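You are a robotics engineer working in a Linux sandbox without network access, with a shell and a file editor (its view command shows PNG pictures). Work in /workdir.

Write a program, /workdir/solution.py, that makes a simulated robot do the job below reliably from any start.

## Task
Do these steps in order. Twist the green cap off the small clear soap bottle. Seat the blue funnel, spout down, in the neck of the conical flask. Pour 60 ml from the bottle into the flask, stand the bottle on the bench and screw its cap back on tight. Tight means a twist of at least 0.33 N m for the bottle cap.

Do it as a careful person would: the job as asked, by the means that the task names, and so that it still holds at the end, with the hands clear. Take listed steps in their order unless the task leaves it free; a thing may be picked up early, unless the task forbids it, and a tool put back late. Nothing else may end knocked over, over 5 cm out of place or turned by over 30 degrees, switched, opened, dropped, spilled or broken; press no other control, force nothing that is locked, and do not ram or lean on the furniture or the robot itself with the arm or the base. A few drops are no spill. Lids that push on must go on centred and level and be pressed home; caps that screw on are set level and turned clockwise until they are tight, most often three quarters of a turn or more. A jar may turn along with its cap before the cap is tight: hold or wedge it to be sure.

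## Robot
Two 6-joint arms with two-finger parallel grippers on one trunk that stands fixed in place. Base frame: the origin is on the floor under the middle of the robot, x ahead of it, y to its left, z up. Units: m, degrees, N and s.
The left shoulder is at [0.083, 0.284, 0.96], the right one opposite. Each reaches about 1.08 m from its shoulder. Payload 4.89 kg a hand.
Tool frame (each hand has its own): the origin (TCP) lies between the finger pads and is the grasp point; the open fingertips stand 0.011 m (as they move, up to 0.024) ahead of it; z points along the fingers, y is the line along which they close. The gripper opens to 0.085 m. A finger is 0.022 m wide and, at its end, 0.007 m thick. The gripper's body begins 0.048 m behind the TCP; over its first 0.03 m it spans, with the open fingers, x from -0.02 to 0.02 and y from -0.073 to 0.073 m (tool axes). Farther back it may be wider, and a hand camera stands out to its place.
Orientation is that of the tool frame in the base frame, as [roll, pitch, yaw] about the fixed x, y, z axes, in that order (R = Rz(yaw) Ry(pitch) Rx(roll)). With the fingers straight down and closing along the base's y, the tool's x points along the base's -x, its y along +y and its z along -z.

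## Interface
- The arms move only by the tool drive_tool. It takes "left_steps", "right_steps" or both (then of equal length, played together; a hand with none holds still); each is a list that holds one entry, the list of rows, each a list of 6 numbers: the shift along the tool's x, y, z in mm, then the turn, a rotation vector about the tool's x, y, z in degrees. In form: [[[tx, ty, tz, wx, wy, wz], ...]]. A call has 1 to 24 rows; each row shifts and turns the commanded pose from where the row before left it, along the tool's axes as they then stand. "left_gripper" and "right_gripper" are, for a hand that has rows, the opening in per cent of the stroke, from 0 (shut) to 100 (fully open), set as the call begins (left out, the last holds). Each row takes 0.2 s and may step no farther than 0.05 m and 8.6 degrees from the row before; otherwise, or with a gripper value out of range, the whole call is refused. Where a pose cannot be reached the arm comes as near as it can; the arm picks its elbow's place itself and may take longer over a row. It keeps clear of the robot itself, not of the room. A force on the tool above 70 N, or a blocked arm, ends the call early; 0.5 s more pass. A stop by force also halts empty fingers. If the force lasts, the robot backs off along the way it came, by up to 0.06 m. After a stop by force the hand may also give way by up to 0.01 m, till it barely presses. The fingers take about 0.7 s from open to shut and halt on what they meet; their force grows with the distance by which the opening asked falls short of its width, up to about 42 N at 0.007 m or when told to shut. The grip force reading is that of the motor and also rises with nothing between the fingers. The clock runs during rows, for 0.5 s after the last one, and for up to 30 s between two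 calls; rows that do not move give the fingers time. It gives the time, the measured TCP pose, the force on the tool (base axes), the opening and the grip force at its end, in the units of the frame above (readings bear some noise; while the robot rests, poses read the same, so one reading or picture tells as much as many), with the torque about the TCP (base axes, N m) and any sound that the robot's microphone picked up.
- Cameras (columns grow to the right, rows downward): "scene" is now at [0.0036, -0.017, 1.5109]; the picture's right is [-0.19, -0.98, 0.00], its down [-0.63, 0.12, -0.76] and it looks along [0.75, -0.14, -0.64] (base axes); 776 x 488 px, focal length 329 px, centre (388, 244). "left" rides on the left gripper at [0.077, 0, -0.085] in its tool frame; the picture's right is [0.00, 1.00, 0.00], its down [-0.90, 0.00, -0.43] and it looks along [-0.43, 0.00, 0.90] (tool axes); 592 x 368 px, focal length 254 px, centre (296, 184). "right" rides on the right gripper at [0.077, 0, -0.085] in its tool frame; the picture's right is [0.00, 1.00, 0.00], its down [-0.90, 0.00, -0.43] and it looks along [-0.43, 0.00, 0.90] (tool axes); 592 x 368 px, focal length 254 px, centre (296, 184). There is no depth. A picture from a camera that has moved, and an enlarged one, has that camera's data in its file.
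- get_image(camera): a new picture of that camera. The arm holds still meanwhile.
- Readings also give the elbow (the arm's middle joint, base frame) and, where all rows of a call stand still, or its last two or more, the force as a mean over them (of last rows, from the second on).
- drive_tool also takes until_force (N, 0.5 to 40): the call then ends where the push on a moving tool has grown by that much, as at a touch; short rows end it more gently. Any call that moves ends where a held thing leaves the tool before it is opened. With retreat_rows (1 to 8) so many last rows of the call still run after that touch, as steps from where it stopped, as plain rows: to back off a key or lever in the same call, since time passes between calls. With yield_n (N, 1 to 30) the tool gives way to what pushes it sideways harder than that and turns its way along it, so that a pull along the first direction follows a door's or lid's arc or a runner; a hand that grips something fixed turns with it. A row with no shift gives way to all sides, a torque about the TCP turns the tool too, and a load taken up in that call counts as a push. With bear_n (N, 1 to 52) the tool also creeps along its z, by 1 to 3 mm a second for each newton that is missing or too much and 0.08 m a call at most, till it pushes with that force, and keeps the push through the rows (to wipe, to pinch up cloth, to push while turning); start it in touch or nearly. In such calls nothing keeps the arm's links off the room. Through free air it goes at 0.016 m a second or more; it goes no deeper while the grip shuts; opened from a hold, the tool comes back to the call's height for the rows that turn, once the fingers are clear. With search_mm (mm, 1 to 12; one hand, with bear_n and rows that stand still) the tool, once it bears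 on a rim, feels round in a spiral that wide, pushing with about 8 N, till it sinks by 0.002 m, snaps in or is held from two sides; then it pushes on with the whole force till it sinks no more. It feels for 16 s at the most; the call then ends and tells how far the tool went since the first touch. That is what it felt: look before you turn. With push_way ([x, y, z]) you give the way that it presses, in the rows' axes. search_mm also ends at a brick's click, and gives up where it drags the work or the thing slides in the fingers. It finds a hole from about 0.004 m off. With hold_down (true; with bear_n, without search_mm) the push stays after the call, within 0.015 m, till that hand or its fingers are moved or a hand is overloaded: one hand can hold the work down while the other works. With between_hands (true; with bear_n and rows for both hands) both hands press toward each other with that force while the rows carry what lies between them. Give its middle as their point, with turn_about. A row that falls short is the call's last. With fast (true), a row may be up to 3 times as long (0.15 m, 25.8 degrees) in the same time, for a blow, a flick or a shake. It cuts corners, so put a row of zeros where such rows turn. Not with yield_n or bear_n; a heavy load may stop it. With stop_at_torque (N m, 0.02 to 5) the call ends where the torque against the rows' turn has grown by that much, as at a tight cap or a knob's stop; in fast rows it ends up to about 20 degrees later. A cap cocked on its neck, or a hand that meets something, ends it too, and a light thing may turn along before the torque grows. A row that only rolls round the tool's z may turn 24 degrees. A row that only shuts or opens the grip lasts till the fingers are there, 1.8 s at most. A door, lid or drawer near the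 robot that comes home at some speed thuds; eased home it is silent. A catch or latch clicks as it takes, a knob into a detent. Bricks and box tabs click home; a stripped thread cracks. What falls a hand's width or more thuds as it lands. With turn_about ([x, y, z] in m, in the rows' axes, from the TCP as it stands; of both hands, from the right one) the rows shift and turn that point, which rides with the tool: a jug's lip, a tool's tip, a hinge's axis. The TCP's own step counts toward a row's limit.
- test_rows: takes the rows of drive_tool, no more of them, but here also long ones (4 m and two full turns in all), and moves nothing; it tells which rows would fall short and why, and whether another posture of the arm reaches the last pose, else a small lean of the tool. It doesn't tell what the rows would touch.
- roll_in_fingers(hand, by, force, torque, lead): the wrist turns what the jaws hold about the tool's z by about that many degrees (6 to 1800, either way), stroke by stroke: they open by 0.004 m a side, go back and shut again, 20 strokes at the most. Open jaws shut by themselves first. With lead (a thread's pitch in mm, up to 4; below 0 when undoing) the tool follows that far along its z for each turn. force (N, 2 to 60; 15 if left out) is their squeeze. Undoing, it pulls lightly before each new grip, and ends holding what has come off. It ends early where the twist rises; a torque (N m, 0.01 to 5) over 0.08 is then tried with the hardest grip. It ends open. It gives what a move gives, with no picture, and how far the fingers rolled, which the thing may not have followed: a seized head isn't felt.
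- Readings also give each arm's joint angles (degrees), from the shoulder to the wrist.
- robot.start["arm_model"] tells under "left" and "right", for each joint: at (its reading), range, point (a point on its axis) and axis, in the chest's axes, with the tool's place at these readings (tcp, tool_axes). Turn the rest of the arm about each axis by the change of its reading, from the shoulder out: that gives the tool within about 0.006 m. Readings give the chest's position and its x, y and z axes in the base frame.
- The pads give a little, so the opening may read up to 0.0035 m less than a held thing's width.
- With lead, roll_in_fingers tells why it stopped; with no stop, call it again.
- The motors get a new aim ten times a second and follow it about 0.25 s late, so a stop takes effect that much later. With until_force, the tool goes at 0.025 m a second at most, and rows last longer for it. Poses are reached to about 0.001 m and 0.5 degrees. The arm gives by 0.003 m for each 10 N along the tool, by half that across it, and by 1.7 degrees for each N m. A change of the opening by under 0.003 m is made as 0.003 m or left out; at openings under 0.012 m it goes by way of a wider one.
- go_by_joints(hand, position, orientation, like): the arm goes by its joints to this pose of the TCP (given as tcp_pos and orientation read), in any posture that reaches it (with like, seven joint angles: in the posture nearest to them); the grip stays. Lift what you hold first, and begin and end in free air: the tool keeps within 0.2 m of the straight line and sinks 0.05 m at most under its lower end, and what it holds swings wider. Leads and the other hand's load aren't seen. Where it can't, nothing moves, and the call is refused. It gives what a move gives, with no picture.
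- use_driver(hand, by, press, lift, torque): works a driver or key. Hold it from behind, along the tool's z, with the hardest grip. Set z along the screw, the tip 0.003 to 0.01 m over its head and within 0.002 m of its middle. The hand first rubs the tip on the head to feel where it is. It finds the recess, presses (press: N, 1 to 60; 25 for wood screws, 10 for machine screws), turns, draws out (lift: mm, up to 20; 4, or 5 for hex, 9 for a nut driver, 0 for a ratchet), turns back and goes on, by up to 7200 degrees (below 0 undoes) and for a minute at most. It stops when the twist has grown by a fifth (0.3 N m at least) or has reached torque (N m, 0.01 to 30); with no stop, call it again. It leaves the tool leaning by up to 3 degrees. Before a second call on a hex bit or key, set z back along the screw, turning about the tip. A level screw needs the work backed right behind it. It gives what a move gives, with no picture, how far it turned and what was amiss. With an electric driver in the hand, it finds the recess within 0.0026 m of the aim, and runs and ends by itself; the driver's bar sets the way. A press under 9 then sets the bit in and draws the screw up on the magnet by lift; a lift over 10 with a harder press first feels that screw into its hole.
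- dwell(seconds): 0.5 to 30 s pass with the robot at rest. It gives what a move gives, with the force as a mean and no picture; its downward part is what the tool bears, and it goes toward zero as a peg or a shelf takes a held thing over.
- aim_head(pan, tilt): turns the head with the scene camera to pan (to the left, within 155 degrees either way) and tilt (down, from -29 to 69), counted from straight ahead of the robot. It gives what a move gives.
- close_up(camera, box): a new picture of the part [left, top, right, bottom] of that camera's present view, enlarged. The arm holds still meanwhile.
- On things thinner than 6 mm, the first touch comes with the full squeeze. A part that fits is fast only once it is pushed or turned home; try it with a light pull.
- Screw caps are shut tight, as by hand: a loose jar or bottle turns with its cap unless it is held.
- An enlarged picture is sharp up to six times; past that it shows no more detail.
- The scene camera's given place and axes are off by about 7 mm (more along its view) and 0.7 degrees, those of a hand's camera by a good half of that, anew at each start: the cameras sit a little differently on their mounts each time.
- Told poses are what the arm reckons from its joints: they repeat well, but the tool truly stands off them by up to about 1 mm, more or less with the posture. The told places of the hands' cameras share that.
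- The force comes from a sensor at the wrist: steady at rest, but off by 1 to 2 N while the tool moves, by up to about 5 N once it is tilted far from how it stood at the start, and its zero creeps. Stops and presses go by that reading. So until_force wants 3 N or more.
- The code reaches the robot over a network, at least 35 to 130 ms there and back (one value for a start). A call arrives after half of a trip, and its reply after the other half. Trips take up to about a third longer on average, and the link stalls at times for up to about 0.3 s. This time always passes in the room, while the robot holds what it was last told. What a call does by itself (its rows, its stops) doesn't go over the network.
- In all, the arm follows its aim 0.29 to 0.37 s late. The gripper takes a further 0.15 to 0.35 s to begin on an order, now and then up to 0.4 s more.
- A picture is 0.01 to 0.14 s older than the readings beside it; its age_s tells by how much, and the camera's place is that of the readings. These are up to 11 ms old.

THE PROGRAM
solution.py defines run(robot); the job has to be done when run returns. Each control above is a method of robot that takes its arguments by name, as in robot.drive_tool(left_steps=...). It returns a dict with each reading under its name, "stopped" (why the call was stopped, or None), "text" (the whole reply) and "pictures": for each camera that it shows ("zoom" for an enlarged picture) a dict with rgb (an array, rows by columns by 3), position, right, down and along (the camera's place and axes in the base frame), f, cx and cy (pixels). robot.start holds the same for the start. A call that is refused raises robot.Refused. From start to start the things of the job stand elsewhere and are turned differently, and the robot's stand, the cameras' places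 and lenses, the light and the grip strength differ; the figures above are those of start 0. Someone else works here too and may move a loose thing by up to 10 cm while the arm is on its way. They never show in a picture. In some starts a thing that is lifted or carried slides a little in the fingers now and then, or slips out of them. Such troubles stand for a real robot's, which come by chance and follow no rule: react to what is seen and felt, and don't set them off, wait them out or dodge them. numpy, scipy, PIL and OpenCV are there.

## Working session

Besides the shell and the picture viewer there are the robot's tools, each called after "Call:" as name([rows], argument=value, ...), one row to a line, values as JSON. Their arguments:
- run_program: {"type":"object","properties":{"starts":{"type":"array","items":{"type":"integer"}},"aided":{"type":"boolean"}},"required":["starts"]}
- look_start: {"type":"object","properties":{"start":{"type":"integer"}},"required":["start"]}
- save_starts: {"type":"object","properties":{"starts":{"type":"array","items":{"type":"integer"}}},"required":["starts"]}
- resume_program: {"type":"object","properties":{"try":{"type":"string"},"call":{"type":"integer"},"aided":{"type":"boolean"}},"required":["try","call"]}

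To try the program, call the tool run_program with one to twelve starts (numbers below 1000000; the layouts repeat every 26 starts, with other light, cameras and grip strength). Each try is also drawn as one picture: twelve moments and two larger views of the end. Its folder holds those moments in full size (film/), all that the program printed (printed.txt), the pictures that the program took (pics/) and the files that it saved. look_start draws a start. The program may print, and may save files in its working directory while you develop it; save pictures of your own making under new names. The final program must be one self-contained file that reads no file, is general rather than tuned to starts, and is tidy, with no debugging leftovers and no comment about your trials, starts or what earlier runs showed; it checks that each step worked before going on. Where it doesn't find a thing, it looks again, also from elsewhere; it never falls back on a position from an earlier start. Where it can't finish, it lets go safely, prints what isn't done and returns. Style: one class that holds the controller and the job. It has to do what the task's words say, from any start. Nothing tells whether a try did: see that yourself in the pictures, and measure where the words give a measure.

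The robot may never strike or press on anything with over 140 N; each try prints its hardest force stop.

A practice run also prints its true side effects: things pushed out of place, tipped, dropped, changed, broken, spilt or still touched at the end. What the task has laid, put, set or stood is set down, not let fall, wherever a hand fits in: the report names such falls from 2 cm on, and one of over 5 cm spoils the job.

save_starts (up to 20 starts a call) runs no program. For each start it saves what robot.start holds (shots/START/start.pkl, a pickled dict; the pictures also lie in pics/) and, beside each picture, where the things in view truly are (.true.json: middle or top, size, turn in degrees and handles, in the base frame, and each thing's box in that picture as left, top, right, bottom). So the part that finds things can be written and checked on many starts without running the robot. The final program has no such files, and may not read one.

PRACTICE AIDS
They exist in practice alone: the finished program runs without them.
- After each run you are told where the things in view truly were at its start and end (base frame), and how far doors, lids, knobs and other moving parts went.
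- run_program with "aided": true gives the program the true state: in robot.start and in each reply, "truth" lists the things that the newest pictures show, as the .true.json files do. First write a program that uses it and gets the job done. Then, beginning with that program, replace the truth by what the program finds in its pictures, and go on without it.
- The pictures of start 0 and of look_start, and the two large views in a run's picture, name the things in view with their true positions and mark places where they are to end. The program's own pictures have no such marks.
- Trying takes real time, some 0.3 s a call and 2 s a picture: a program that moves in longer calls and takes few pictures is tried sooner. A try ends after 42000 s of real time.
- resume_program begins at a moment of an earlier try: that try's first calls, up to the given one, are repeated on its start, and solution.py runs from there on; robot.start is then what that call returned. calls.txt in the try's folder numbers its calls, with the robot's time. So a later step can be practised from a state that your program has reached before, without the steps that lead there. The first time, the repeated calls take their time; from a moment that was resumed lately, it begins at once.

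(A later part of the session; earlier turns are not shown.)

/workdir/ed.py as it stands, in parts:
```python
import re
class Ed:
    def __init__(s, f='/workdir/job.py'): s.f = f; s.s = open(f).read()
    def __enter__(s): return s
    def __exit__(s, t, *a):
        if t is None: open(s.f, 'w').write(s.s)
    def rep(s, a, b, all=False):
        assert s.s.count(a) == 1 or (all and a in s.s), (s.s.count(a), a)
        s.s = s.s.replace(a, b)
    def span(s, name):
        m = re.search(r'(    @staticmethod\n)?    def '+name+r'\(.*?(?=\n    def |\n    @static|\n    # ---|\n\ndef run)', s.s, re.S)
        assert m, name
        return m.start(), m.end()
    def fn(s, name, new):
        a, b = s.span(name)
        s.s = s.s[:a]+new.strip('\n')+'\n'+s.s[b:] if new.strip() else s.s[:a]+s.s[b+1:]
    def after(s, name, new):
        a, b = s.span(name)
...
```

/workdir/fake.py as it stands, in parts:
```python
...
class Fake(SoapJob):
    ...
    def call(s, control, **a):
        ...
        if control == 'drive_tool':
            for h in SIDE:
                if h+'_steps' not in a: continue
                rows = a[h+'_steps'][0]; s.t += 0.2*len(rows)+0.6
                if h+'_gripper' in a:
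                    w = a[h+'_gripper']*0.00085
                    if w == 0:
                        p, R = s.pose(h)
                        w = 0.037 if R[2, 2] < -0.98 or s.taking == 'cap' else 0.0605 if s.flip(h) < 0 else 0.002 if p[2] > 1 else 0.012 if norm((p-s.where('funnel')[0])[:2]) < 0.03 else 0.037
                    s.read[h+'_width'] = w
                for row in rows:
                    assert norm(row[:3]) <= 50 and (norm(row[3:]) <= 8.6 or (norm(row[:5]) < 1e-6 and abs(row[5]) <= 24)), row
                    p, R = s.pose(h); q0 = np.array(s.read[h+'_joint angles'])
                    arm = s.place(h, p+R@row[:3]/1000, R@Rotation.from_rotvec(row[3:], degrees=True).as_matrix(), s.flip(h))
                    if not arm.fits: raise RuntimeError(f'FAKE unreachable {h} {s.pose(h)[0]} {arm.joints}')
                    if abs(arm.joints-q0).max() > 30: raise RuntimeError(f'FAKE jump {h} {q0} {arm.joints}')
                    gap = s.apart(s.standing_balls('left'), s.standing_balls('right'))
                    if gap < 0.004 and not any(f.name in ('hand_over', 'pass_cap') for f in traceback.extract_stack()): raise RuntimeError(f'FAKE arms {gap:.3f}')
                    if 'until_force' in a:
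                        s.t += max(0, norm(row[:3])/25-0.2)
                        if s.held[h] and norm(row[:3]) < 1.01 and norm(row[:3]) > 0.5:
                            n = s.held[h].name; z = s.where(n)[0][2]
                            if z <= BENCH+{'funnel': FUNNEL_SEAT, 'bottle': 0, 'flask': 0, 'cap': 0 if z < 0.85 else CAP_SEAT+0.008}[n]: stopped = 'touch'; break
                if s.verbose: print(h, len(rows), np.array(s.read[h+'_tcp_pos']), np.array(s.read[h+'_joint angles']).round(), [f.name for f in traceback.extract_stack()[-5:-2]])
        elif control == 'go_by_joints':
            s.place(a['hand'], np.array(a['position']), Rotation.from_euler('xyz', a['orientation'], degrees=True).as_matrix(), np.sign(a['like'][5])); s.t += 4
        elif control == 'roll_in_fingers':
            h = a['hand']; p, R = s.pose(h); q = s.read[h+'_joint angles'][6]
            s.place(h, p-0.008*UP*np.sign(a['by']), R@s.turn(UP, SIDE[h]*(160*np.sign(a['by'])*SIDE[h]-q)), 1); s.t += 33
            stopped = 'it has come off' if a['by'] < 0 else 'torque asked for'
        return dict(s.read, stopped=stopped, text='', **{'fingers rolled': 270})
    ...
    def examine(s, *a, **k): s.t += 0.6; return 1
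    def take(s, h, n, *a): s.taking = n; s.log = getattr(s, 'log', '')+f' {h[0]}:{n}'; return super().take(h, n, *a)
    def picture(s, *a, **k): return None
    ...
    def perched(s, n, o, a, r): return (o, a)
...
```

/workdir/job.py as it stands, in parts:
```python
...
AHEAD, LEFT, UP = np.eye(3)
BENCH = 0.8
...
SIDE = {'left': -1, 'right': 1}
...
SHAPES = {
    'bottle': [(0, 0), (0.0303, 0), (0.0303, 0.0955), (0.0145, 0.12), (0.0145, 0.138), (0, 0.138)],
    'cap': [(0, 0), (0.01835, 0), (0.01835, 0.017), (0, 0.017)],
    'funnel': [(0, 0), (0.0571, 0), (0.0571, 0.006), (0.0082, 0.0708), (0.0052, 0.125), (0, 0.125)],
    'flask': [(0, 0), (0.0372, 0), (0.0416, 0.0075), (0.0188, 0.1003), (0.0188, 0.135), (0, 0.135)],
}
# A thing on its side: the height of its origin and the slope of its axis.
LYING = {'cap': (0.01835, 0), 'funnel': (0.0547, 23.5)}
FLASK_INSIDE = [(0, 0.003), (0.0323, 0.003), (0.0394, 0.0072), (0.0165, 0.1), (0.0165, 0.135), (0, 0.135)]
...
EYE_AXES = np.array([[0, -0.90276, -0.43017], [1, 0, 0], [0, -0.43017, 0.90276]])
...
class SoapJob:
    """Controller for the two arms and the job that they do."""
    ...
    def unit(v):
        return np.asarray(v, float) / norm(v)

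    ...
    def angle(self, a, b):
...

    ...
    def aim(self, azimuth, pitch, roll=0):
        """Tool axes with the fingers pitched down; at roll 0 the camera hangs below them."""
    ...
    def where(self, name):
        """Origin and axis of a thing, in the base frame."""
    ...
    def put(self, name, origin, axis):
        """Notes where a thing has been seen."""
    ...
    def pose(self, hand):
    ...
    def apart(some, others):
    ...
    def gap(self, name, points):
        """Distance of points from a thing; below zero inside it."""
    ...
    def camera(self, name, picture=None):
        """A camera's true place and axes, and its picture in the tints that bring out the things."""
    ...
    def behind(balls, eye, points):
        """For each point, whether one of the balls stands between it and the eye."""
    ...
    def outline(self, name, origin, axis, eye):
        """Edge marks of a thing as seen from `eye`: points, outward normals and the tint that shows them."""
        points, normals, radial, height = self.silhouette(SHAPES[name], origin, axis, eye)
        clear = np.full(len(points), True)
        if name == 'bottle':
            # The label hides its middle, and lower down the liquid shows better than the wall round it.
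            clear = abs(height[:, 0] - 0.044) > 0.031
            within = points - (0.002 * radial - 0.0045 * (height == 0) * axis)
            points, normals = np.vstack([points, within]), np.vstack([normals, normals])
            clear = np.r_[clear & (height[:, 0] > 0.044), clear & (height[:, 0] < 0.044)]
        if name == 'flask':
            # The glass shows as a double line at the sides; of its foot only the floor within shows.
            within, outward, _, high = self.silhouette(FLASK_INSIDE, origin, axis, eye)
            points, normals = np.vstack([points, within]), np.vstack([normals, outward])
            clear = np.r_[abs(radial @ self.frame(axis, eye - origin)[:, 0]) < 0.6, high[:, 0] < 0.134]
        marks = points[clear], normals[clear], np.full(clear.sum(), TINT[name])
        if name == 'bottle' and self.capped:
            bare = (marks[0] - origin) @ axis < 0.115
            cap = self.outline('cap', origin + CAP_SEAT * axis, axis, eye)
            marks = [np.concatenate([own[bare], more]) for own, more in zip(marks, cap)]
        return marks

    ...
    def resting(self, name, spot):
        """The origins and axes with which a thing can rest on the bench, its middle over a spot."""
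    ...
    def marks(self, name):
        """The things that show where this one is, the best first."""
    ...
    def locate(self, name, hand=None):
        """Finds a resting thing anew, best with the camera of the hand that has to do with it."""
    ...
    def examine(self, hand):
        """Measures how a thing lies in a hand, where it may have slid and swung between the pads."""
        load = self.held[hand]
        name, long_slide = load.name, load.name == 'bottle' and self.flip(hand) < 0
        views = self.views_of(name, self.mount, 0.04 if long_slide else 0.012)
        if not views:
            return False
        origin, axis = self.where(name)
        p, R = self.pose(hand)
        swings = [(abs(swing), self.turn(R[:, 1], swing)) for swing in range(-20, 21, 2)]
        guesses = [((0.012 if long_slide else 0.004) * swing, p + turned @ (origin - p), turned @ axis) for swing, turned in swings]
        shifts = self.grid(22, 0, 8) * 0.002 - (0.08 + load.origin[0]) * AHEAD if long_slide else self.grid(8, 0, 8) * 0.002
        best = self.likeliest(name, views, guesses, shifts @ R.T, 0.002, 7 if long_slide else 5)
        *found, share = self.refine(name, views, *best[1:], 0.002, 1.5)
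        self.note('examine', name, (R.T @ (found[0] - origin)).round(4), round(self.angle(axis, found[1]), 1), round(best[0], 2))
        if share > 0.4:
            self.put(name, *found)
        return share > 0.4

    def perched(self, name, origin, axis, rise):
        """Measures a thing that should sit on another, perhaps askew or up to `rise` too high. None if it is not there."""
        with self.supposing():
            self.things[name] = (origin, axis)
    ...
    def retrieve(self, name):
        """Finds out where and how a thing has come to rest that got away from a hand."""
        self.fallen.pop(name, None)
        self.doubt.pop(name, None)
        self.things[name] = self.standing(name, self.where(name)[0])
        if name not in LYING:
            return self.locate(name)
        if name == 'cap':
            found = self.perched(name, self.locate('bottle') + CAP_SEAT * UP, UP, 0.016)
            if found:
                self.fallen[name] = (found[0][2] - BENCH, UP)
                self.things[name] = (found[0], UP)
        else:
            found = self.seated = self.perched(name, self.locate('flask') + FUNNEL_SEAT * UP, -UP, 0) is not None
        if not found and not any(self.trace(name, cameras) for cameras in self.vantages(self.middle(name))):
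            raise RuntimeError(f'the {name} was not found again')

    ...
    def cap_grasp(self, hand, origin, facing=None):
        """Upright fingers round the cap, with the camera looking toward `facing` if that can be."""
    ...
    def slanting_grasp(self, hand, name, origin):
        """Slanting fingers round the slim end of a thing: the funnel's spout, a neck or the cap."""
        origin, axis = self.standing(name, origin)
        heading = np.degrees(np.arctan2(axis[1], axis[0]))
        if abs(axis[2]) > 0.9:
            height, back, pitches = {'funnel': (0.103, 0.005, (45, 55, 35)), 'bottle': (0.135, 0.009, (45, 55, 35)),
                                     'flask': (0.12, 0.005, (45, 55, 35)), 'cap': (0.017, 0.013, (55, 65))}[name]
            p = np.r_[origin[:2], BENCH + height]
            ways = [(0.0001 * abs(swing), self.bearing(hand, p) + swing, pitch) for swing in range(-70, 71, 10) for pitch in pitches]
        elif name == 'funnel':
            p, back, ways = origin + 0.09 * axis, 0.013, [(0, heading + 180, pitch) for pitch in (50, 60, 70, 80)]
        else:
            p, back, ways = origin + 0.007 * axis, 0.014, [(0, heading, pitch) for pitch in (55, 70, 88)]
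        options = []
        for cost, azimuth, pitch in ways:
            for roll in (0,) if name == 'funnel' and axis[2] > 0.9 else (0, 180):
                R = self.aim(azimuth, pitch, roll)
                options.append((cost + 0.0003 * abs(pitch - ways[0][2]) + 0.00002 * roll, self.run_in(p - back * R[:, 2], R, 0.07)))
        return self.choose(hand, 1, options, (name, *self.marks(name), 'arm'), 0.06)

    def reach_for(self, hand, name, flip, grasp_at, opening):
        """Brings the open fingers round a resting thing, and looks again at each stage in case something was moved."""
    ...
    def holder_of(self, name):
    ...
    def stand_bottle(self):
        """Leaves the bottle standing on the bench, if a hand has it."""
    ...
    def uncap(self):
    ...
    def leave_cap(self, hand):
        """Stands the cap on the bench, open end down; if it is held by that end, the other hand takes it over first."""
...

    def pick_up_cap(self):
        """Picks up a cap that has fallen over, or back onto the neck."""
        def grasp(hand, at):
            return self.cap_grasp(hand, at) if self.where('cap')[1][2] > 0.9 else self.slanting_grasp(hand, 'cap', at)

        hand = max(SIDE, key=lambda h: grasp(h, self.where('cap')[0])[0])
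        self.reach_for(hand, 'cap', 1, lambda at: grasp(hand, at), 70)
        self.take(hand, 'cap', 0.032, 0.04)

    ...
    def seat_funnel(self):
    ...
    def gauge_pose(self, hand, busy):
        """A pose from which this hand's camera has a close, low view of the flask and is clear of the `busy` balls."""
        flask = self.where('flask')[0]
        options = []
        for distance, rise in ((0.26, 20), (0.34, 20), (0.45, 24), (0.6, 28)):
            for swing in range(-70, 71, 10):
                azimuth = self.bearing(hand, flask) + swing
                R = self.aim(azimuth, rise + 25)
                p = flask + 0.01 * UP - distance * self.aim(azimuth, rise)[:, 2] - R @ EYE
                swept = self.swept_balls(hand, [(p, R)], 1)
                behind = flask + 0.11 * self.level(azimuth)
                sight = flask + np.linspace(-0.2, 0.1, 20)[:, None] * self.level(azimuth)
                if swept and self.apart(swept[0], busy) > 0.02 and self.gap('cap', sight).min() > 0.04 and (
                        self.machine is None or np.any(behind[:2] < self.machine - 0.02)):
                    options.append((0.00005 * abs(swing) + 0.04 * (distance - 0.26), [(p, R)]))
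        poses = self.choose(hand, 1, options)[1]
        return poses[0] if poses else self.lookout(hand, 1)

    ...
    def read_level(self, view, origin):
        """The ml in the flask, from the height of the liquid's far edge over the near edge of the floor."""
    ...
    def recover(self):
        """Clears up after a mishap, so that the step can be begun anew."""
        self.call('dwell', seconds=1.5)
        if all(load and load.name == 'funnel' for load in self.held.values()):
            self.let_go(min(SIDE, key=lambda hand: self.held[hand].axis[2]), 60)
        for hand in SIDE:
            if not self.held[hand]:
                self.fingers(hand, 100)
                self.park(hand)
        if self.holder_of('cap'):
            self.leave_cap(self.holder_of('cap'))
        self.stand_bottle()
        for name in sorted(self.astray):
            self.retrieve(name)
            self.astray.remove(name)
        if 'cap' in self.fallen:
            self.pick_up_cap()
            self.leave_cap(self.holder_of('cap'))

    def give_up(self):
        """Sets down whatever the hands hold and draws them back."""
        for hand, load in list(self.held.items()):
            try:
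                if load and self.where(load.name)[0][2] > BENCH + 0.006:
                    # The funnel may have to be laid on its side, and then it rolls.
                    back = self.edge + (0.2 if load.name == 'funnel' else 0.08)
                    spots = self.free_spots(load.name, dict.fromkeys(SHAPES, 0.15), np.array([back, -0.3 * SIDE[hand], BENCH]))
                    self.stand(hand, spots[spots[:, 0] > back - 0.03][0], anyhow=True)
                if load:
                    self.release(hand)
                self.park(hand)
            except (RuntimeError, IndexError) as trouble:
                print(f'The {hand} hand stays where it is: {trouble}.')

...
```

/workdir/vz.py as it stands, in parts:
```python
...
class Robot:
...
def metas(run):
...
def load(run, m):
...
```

View /workdir/tmp/m.png

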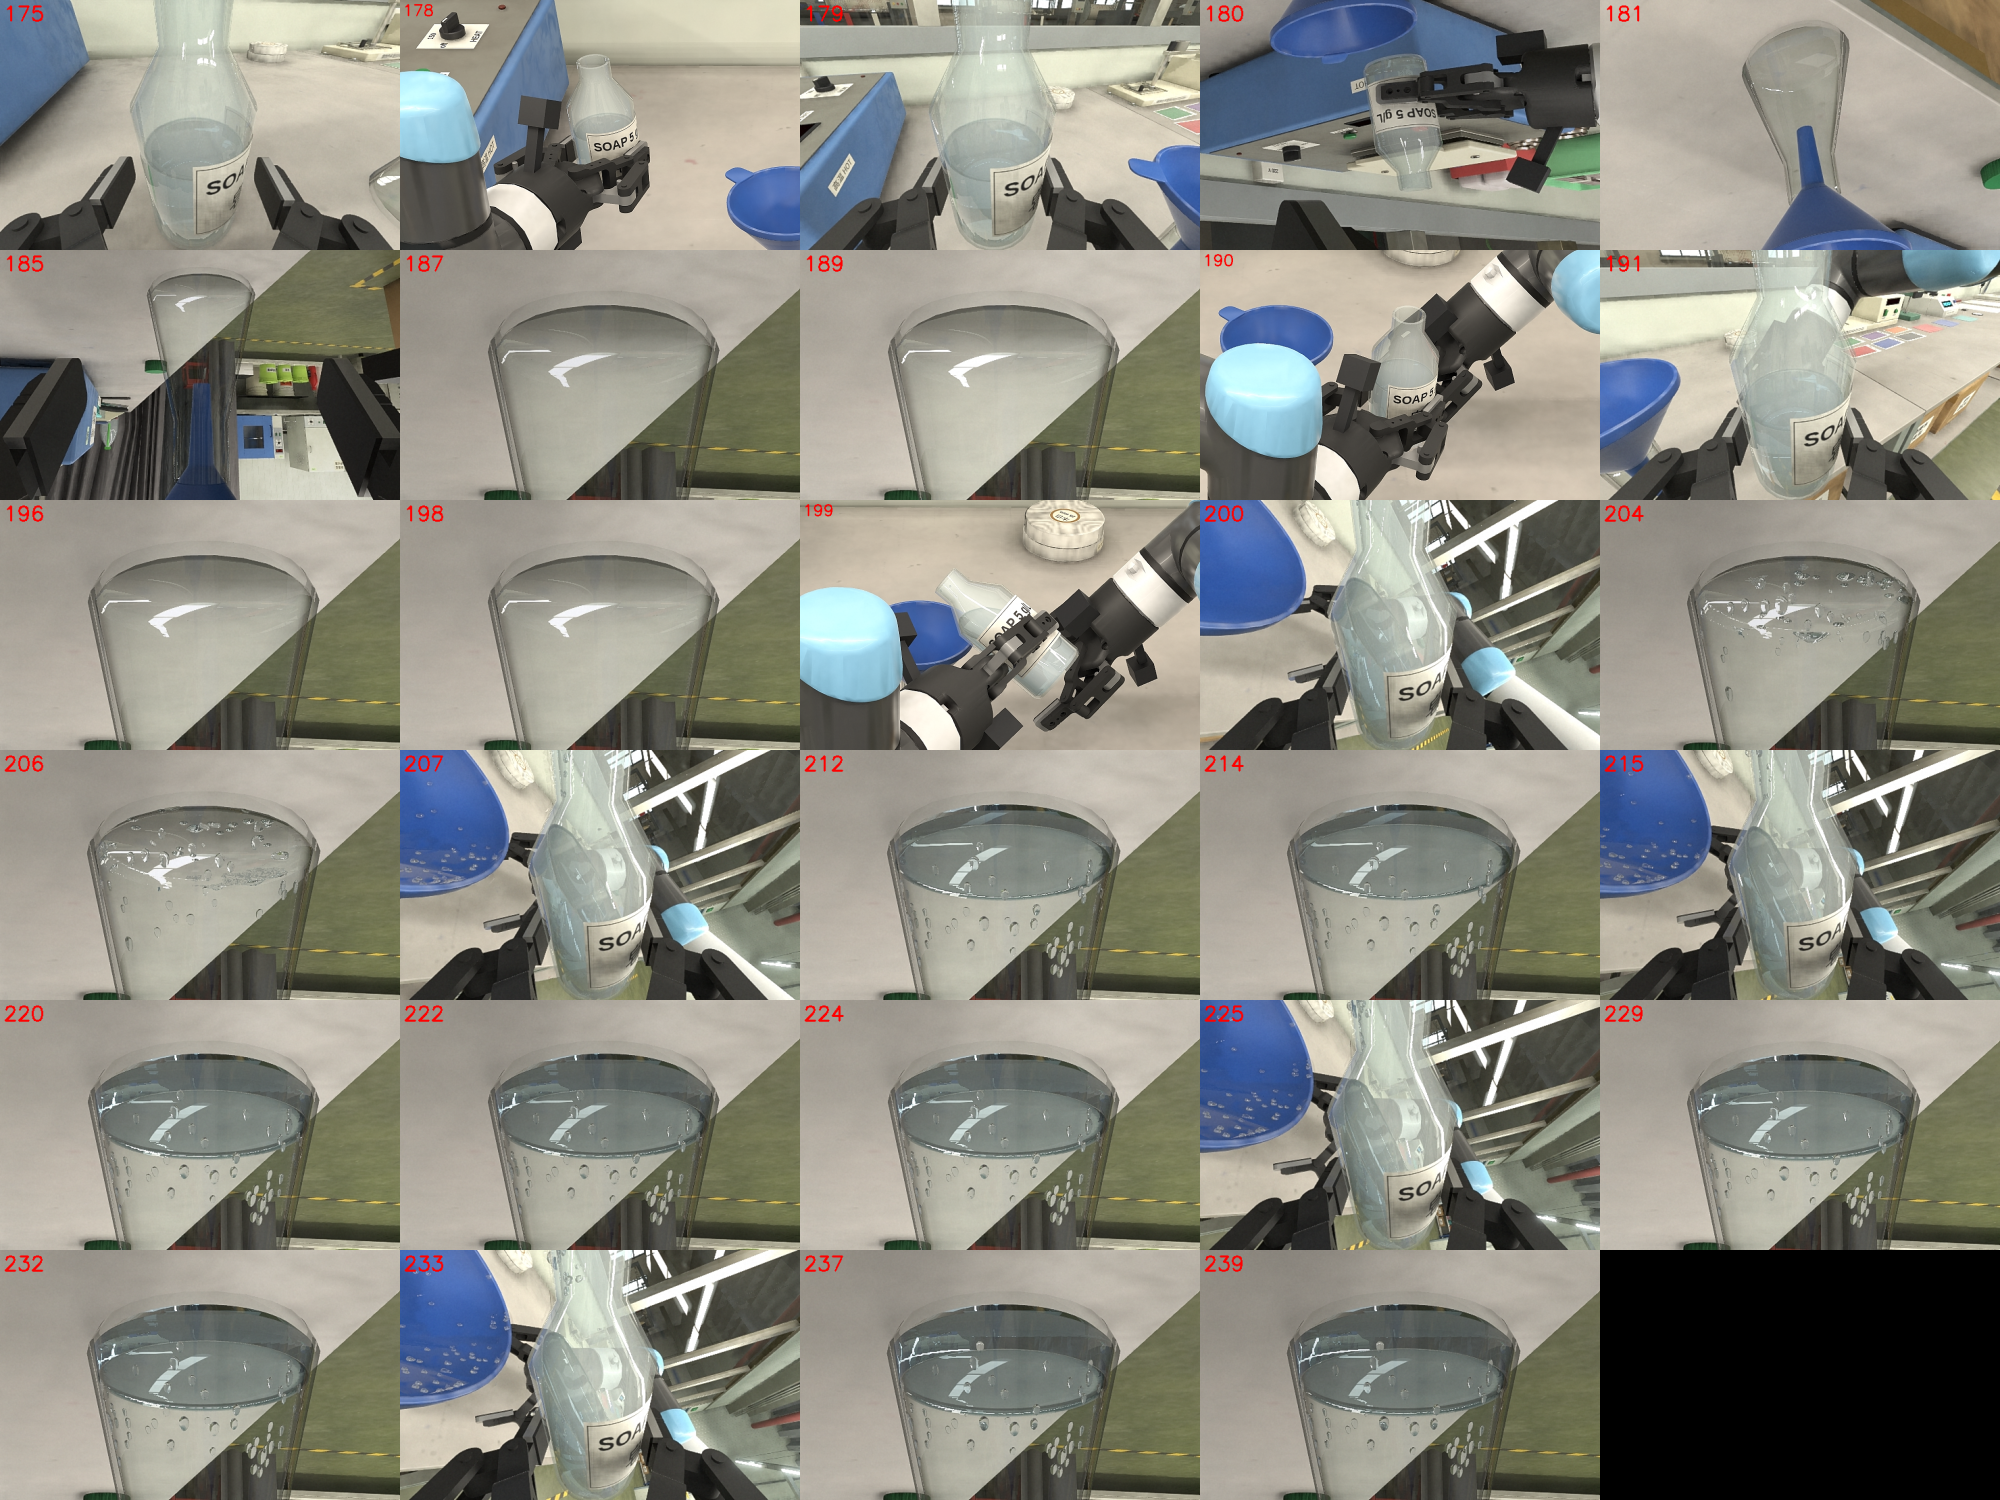

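```bash
cd /workdir; cat > t3.py <<'E'
from vz import *
import json
j=SoapJob(Robot())
def pic(n):
    f=f'runs/027_start226/pics/{n}_zoom'; d=json.load(open(f+'.json')); d['rgb']=cv2.imread(f+'.png')[:,:,::-1].copy(); return d
for n in (191,200,207,215,225,233):
    d=pic(n); R=np.column_stack([d['right'],d['down'],d['along']])@EYE_AXES.T
    a=R@(j.aim(0,7,180).T@UP); print(n,'tilt at rest',round(j.angle(a,UP),2),'top',round(j.angle(a,UP)+17,2))
for n in (187,196,204,206,212,214,220,222,224,229,232,237,239):
    v=j.camera('scene',pic(n)); print(n,round(j.read_level(v,np.array([0.733,0.019,0.8])),1),end='; ')
E
python t3.py; for r in runs/024*; do echo $r $(grep -E "STOCK|DOSE" $r/log.txt | sed 's/.*# //; s/content/c/; s/STOCK/|/; s/DOSE/>/' | tr '\n' ' '); done
```

```text
191 tilt at rest 0.55 top 17.55
200 tilt at rest 59.89 top 76.89
207 tilt at rest 63.14 top 80.14
215 tilt at rest 67.58 top 84.58
225 tilt at rest 70.17 top 87.17
233 tilt at rest 68.68 top 85.68
187 0; 196 0; 204 0; 206 0; 212 33.6; 214 33.2; 220 56.7; 222 55.8; 224 55.8; 229 56.2; 232 55.8; 237 67.0; 239 66.6; runs/024_start10 | 0 c 250 > 76.8 8 | 0 c 196.3 > 80.4 8 | 0 c 164.8 > 84.0 8 | 0 c 133.0 > 87.6 8 | 28.9 c 103.2 > 90.8 8 | 58.0 c 79.2 > 89.6 3 | 60.6 c 78.8
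runs/024_start11 | 0 c 250 > 76.8 8 | 0 c 196.3 > 80.4 8 | 0 c 164.8 > 84.0 8 | 36.4 c 135.5 > 85.9 8 | 55.4 c 116.4 > 86.3 3 | 60.6 c 112.7
runs/024_start14 | 0 c 250 > 76.8 8 | 0 c 196.3 > 80.4 8 | 0 c 164.8 > 84.0 8 | 0 c 133.0 > 87.6 8 | 42.4 c 104.5 > 88.7 8 | 60.6 c 92.2
runs/024_start16 | 0 c 250 > 76.8 8 | 0 c 196.3 > 80.4 8 | 0 c 164.8 > 84.0 8 | 16.0 c 131.8 > 88.8 8 | 51.8 c 96.2 > 89.3 3 | 55.4 c 83.7 > 90.2 3 | 59.7 c 78.2
runs/024_start17 | 0 c 250 > 76.8 8 | 0 c 196.3 > 80.4 8 | 15.5 c 163.5 > 85.2 8 | 57.1 c 128.2 > 84.3 3 | 59.7 c 124.6
runs/024_start18
runs/024_start21 | 0 c 250 > 76.8 8 | 0 c 196.3 > 80.4 8 | 0 c 164.8 > 84.0 8 | 30.4 c 134.9 > 86.8 8 | 49.6 c 108.9 > 88.3 3 | 58.9 c 101.2
runs/024_start22 | 0 c 250 > 76.8 8 | 0 c 196.3 > 80.4 8 | 0 c 164.8 > 84.0 8 | 36.0 c 135.5 > 86.0 8 | 56.7 c 116.2 > 85.9 3 | 59.3 c 110.4
runs/024_start23 | 0 c 250 > 76.8 8 | 0 c 196.3 > 80.4 8 | 0 c 164.8 > 84.0 8 | 25.1 c 134.1 > 87.5 8 | 50.1 c 104.8 > 88.7 3 | 57.1 c 95.1 > 88.2 3 | 61.5 c 94.8
runs/024_start24 | 0 c 250 > 76.8 8 | 0 c 196.3 > 80.4 8 | 0 c 164.8 > 84.0 8 | 35.0 c 135.4 > 86.1 8 | 57.6 c 116.0 > 85.5 3 | 61.9 c 118.0
runs/024_start8 | 0 c 250 > 76.8 8 | 0 c 196.3 > 80.4 8 | 0 c 164.8 > 84.0 8 | 17.4 c 132.3 > 88.6 8 | 52.3 c 97.8 > 89.0 3 | 61.9 c 95.7
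runs/024_start9 | 0 c 250 > 76.8 8 | 0 c 196.3 > 80.4 8 | 0 c 164.8 > 84.0 8 | 20.8 c 133.2 > 88.1 8 | 53.2 c 101.5 > 88.4 3 | 59.3 c 96.3
```

```bash
cd /workdir; python - <<'E'
from ed import *
with Ed() as e:
    e.rep('''        if share > 0.4:
            self.put(name, *found)
        return share > 0.4
''','''        if share > 0.4:
            self.put(name, *found)
        if name == 'bottle':
            # The flat pads keep it square and centred between them.
            load.origin, load.axis = load.origin * [1, 0, 1], self.unit(load.axis * [1, 0, 1])
        return share > 0.4
''')
    e.rep('''                if swept and self.apart(swept[0], busy) > 0.02 and self.gap('cap', sight).min() > 0.04 and (
                        self.machine is None or np.any(behind[:2] < self.machine - 0.02)):
''','''                plain = behind[0] > self.edge + 0.01 and (self.machine is None or np.any(behind[:2] < self.machine - 0.02))
                if plain and swept and self.apart(swept[0], busy) > 0.02 and self.gap('cap', sight).min() > 0.04:
''')
E
cat > t3.py <<'E'
from vz import *
import re
rows=[]
for run in sorted(os.path.basename(r) for r in glob.glob('runs/024*')):
    ms=metas(run); log=open(f'runs/{run}/log.txt').read()
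    doses=[(int(a),float(b),int(c)) for a,b,c in re.findall(r'(\d+)    # DOSE ([\d.]+) (\d+)',log)]
    out=run
    for n,top,r in doses:
        m=next((m for m in ms if m['n']>n and 'gauge' in m['caller']),None)
        if not m: continue
        j=SoapJob(Robot()); j.__dict__.update(m['state']); j.read=m['read']; h=j.holder_of('bottle')
        if not h: continue
        L=j.held[h]; R=j.pose(h)[1]
        sq=j.angle(R@j.unit(L.axis*[1,0,1]),UP)+17
        out+=f" | {j.angle(j.where('bottle')[1],UP)+17-top:+.2f} {sq-top:+.2f}"
    print(out)
E
python t3.py
```

```text
024_start10 | +0.12 -0.35 | +0.44 -0.25 | -0.04 -0.56 | -0.00 -0.83 | +0.20 -0.38 | +0.04 -0.00
024_start11 | +0.04 +0.08 | -0.19 +0.19 | +0.24 +0.53 | +0.24 +0.46 | +0.13 +0.40
024_start14 | +0.02 -0.27 | +0.39 +0.84 | -0.05 +0.69 | -0.26 -0.44 | +0.02 +0.53
024_start16 | +0.35 -0.07 | +0.11 +0.79 | -0.01 +0.77 | +0.45 +1.25 | -0.19 +0.06 | -0.17 -0.09
024_start17 | -0.01 +0.58 | +0.24 +1.43 | +0.23 +2.00 | +0.14 +1.96
024_start18
024_start21 | +0.50 +1.17 | -0.13 -0.25 | +0.14 -0.47 | -0.12 -0.95 | -0.01 -0.76
024_start22 | -0.11 -0.56 | +0.31 +0.85 | +0.14 +1.28 | -0.03 +1.30 | -0.20 +0.82
024_start23 | -0.00 -0.24 | +0.02 -0.41 | +0.23 -0.47 | +0.34 -0.60 | +0.26 -1.04 | +0.38 -0.56
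024_start24 | +0.41 -0.41 | +0.06 -0.84 | -0.03 -0.16 | +0.54 +0.81 | +0.31 +1.04
024_start8 | +0.29 +0.17 | +0.41 +0.21 | +0.27 -1.02 | +0.11 -0.96 | +0.25 +0.10
024_start9 | +0.25 -0.42 | +0.31 -0.11 | +0.15 +0.09 | +0.24 +0.37 | +0.20 +0.73
```

```bash
cd /workdir; python - <<'E'
from ed import *
with Ed() as e:
    e.rep("LYING = {'cap': (0.01835, 0), 'funnel': (0.0547, 23.5)}","LYING = {'cap': (0.01835, 0), 'bottle': (0.0303, 0), 'funnel': (0.0547, 23.5)}")
    e.rep('''        if name == 'bottle' and self.capped:
            return ['cap']''','''        if name == 'bottle' and self.capped and name not in self.fallen:
            return ['cap']''')
    e.rep('''        if name not in LYING:
            return self.locate(name)
        if name == 'cap':''','''        if name == 'flask' or name == 'bottle' and not self.capped:
            return self.locate(name)
        found = None
        if name == 'cap':''')
    e.rep('''        else:
            found = self.seated = self.perched(''','''        elif name == 'funnel':
            found = self.seated = self.perched(''')
    e.rep('''        else:
            p, back, ways = origin + 0.007 * axis, 0.014, [(0, heading, pitch) for pitch in (55, 70, 88)]
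''','''        elif name == 'bottle':
            p, back, ways = origin + 0.07 * axis, 0.004, [(0, heading + 180, pitch) for pitch in (55, 45, 65)]
        else:
            p, back, ways = origin + 0.007 * axis, 0.014, [(0, heading, pitch) for pitch in (55, 70, 88)]
''')
    e.rep("(name, *self.marks(name), 'arm'), 0.06)","(name, *self.marks(name), 'arm'), 0.085 if name == 'bottle' else 0.06)")
    e.fn('pick_up_cap','''
    def pick_up(self, name):
        """Picks up the cap or the shut bottle after it has fallen over, or the cap after it has fallen back onto the neck."""
        def grasp(hand, at):
            return self.cap_grasp(hand, at) if self.where(name)[1][2] > 0.9 else self.slanting_grasp(hand, name, at)

        hand = max(SIDE, key=lambda h: grasp(h, self.where(name)[0])[0])
        self.reach_for(hand, name, 1, lambda at: grasp(hand, at), 70 if name == 'cap' else 100)
        width = 2 * SHAPES[name][1][0]
        self.take(hand, name, width - 0.005, width + 0.004)
        return hand
''')
    e.rep('''        if 'cap' in self.fallen:
            self.pick_up_cap()
            self.leave_cap(self.holder_of('cap'))
''','''        if 'bottle' in self.fallen:
            self.pick_up('bottle')
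            self.stand_bottle()
        if 'cap' in self.fallen:
            self.leave_cap(self.pick_up('cap'))
''')
    e.rep("anyhow=True)","anyhow=load.name != 'bottle')")
E
cat > t2.py <<'E'
from fake import *
name=sys.argv[1]
bad=0;tot=0
for n in range(26):
  rng=np.random.default_rng(n)
  for trial in range(3):
    f=Fake(n)
    if name=='funnel': f.uncap()
    for k in range(50):
        spot=(f.where(name)[0] if name=='bottle' else np.array([max(0.74,f.edge+0.12),0,BENCH]))+np.r_[rng.uniform(-0.07,0.07,2),0]
        ways=f.resting(name,spot); o,a=ways[rng.integers(1,len(ways))]
        pts=o+np.linspace(0,0.13,6)[:,None]*a
        if min(f.gap(x,pts).min() for x in f.things if x!=name)>(0.035 if name=='bottle' else 0.06) and pts[:,0].min()>f.edge+0.02 and norm(np.maximum(f.machine-pts[:,:2],0),axis=1).min()>0.035: break
    f.things[name]=(o,a); f.fallen[name]=(o[2]-BENCH,a); tot+=1
    try:
        if name=='bottle': f.pick_up('bottle'); f.stand_bottle()
        else: f.seat_funnel()
    except RuntimeError as e:
        bad+=1; print(n,trial,'FAIL',e,o,a,round(f.edge,2),[x.name for x in traceback.extract_tb(e.__traceback__)][1:5])
print(bad,tot)
E
python - <<'E'
from ed import *
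with Ed('/workdir/fake.py') as e:
    e.rep("w = 0.037 if R[2, 2] < -0.98 or s.taking == 'cap' else","w = 0.0605 if s.taking == 'bottle' and 'bottle' in s.fallen else (0.002 if s.lim < 0.013 else 0.012) if s.taking == 'funnel' else 0.037 if R[2, 2] < -0.98 or s.taking == 'cap' else")
    e.rep("s.taking = n;","s.taking = n; s.lim = a[-1];")
    e.rep("if z <= BENCH+{'funnel'","if z <= BENCH+0.0005+{'funnel'")
E
(timeout 560 python t2.py bottle | cut -c1-170 | tail -30) & (timeout 560 python t2.py funnel | cut -c1-170 > tmp/f.txt); wait; tail -40 tmp/f.txt
```

```text
0 1 FAIL no room for the left hand at the bottle [0.801 0.165 0.83 ] [ 0.966 -0.259  0.   ] 0.75 ['pick_up', 'reach_for']
1 0 FAIL no room for the left hand at the bottle [0.905 0.24  0.83 ] [1. 0. 0.] 0.69 ['pick_up', 'reach_for']
1 1 FAIL no room for the left hand at the bottle [0.986 0.102 0.83 ] [0.707 0.707 0.   ] 0.69 ['pick_up', 'reach_for']
1 2 FAIL no room for the left hand at the bottle [0.961 0.154 0.83 ] [0. 1. 0.] 0.69 ['pick_up', 'reach_for']
2 2 FAIL no room for the left hand at the bottle [0.811 0.25  0.83 ] [ 0.707 -0.707  0.   ] 0.62 ['pick_up', 'reach_for']
4 0 FAIL no room for the left hand at the bottle [0.762 0.159 0.83 ] [ 0.866 -0.5    0.   ] 0.63 ['pick_up', 'reach_for']
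5 0 FAIL no room for the left hand at the bottle [1.17  0.224 0.83 ] [-0.966  0.259  0.   ] 0.62 ['pick_up', 'reach_for']
5 1 FAIL no room for the left hand at the bottle [1.1   0.137 0.83 ] [-1.  0.  0.] 0.62 ['pick_up', 'reach_for']
5 2 FAIL no room for the left hand at the bottle [0.996 0.137 0.83 ] [0.707 0.707 0.   ] 0.62 ['pick_up', 'reach_for']
6 0 FAIL no room for the left hand at the bottle [0.863 0.244 0.83 ] [ 0.866 -0.5    0.   ] 0.62 ['pick_up', 'reach_for']
6 1 FAIL no room for the left hand at the bottle [0.936 0.324 0.83 ] [-0. -1.  0.] 0.62 ['pick_up', 'reach_for']
6 2 FAIL no room for the left hand at the bottle [0.96  0.112 0.83 ] [-0.259  0.966  0.   ] 0.62 ['pick_up', 'reach_for']
9 0 FAIL no room for the left hand at the bottle [0.777 0.226 0.83 ] [0.866 0.5   0.   ] 0.66 ['pick_up', 'reach_for']
11 2 FAIL no room for the left hand at the bottle [1.133 0.084 0.83 ] [-0.966 -0.259  0.   ] 0.74 ['pick_up', 'reach_for']
12 2 FAIL no room for the left hand at the bottle [0.788 0.227 0.83 ] [0.866 0.5   0.   ] 0.68 ['pick_up', 'reach_for']
15 0 FAIL no room for the left hand at the bottle [1.048 0.263 0.83 ] [0.259 0.966 0.   ] 0.67 ['pick_up', 'reach_for']
15 1 FAIL no room for the left hand at the bottle [1.01  0.235 0.83 ] [-0.5    0.866  0.   ] 0.67 ['pick_up', 'reach_for']
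16 0 FAIL no room for the left hand at the bottle [0.74  0.488 0.83 ] [ 0.5   -0.866  0.   ] 0.67 ['pick_up', 'reach_for']
17 1 FAIL no room to stand the bottle [1.049 0.152 0.83 ] [-0.966 -0.259  0.   ] 0.63 ['stand_bottle', 'stand']
20 0 FAIL no room for the left hand at the bottle [0.818 0.312 0.83 ] [ 0.707 -0.707  0.   ] 0.64 ['pick_up', 'reach_for']
20 1 FAIL no room for the left hand at the bottle [0.841 0.222 0.83 ] [0.866 0.5   0.   ] 0.64 ['pick_up', 'reach_for']
21 1 FAIL no room for the left hand at the bottle [0.751 0.165 0.83 ] [ 0.866 -0.5    0.   ] 0.66 ['pick_up', 'reach_for']
22 0 FAIL no room for the left hand at the bottle [0.794 0.338 0.83 ] [ 0.866 -0.5    0.   ] 0.73 ['pick_up', 'reach_for']
22 1 FAIL no room for the left hand at the bottle [0.834 0.306 0.83 ] [0.866 0.5   0.   ] 0.73 ['pick_up', 'reach_for']
23 0 FAIL no room for the left hand at the bottle [0.615 0.362 0.83 ] [0.707 0.707 0.   ] 0.57 ['pick_up', 'reach_for']
23 1 FAIL no room for the left hand at the bottle [0.72  0.328 0.83 ] [-0.259  0.966  0.   ] 0.57 ['pick_up', 'reach_for']
26 78
0 0 FAIL the funnel did not get to the flask [ 0.902 -0.088  0.855] [-0.237  0.886 -0.399] 0.75 ['seat_funnel', 'lower_funnel']
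3 2 FAIL no room for the left hand at the funnel [0.855 0.001 0.855] [-0.917  0.    -0.399] 0.69 ['seat_funnel', 'pick_up_funnel', 'reach_for']
7 2 FAIL no room for the left hand at the funnel [ 0.742 -0.039  0.855] [ 0.     0.917 -0.399] 0.62 ['seat_funnel', 'pick_up_funnel', 'reach_for']
8 1 FAIL no room for the left hand at the funnel [ 0.808 -0.003  0.855] [-0.237  0.886 -0.399] 0.64 ['seat_funnel', 'pick_up_funnel', 'reach_for']
19 2 FAIL no room for the left hand at the funnel [ 0.809 -0.089  0.855] [ 0.237  0.886 -0.399] 0.66 ['seat_funnel', 'pick_up_funnel', 'reach_for']
22 1 FAIL no room for the left hand at the funnel [0.932 0.029 0.855] [-0.648 -0.648 -0.399] 0.73 ['seat_funnel', 'pick_up_funnel', 'reach_for']
22 2 FAIL no room for the left hand at the funnel [ 0.882 -0.069  0.855] [ 0.     0.917 -0.399] 0.73 ['seat_funnel', 'pick_up_funnel', 'reach_for']
25 1 FAIL no room for the left hand at the funnel [ 0.862 -0.047  0.855] [-0.459  0.794 -0.399] 0.67 ['seat_funnel', 'pick_up_funnel', 'reach_for']
8 78
```

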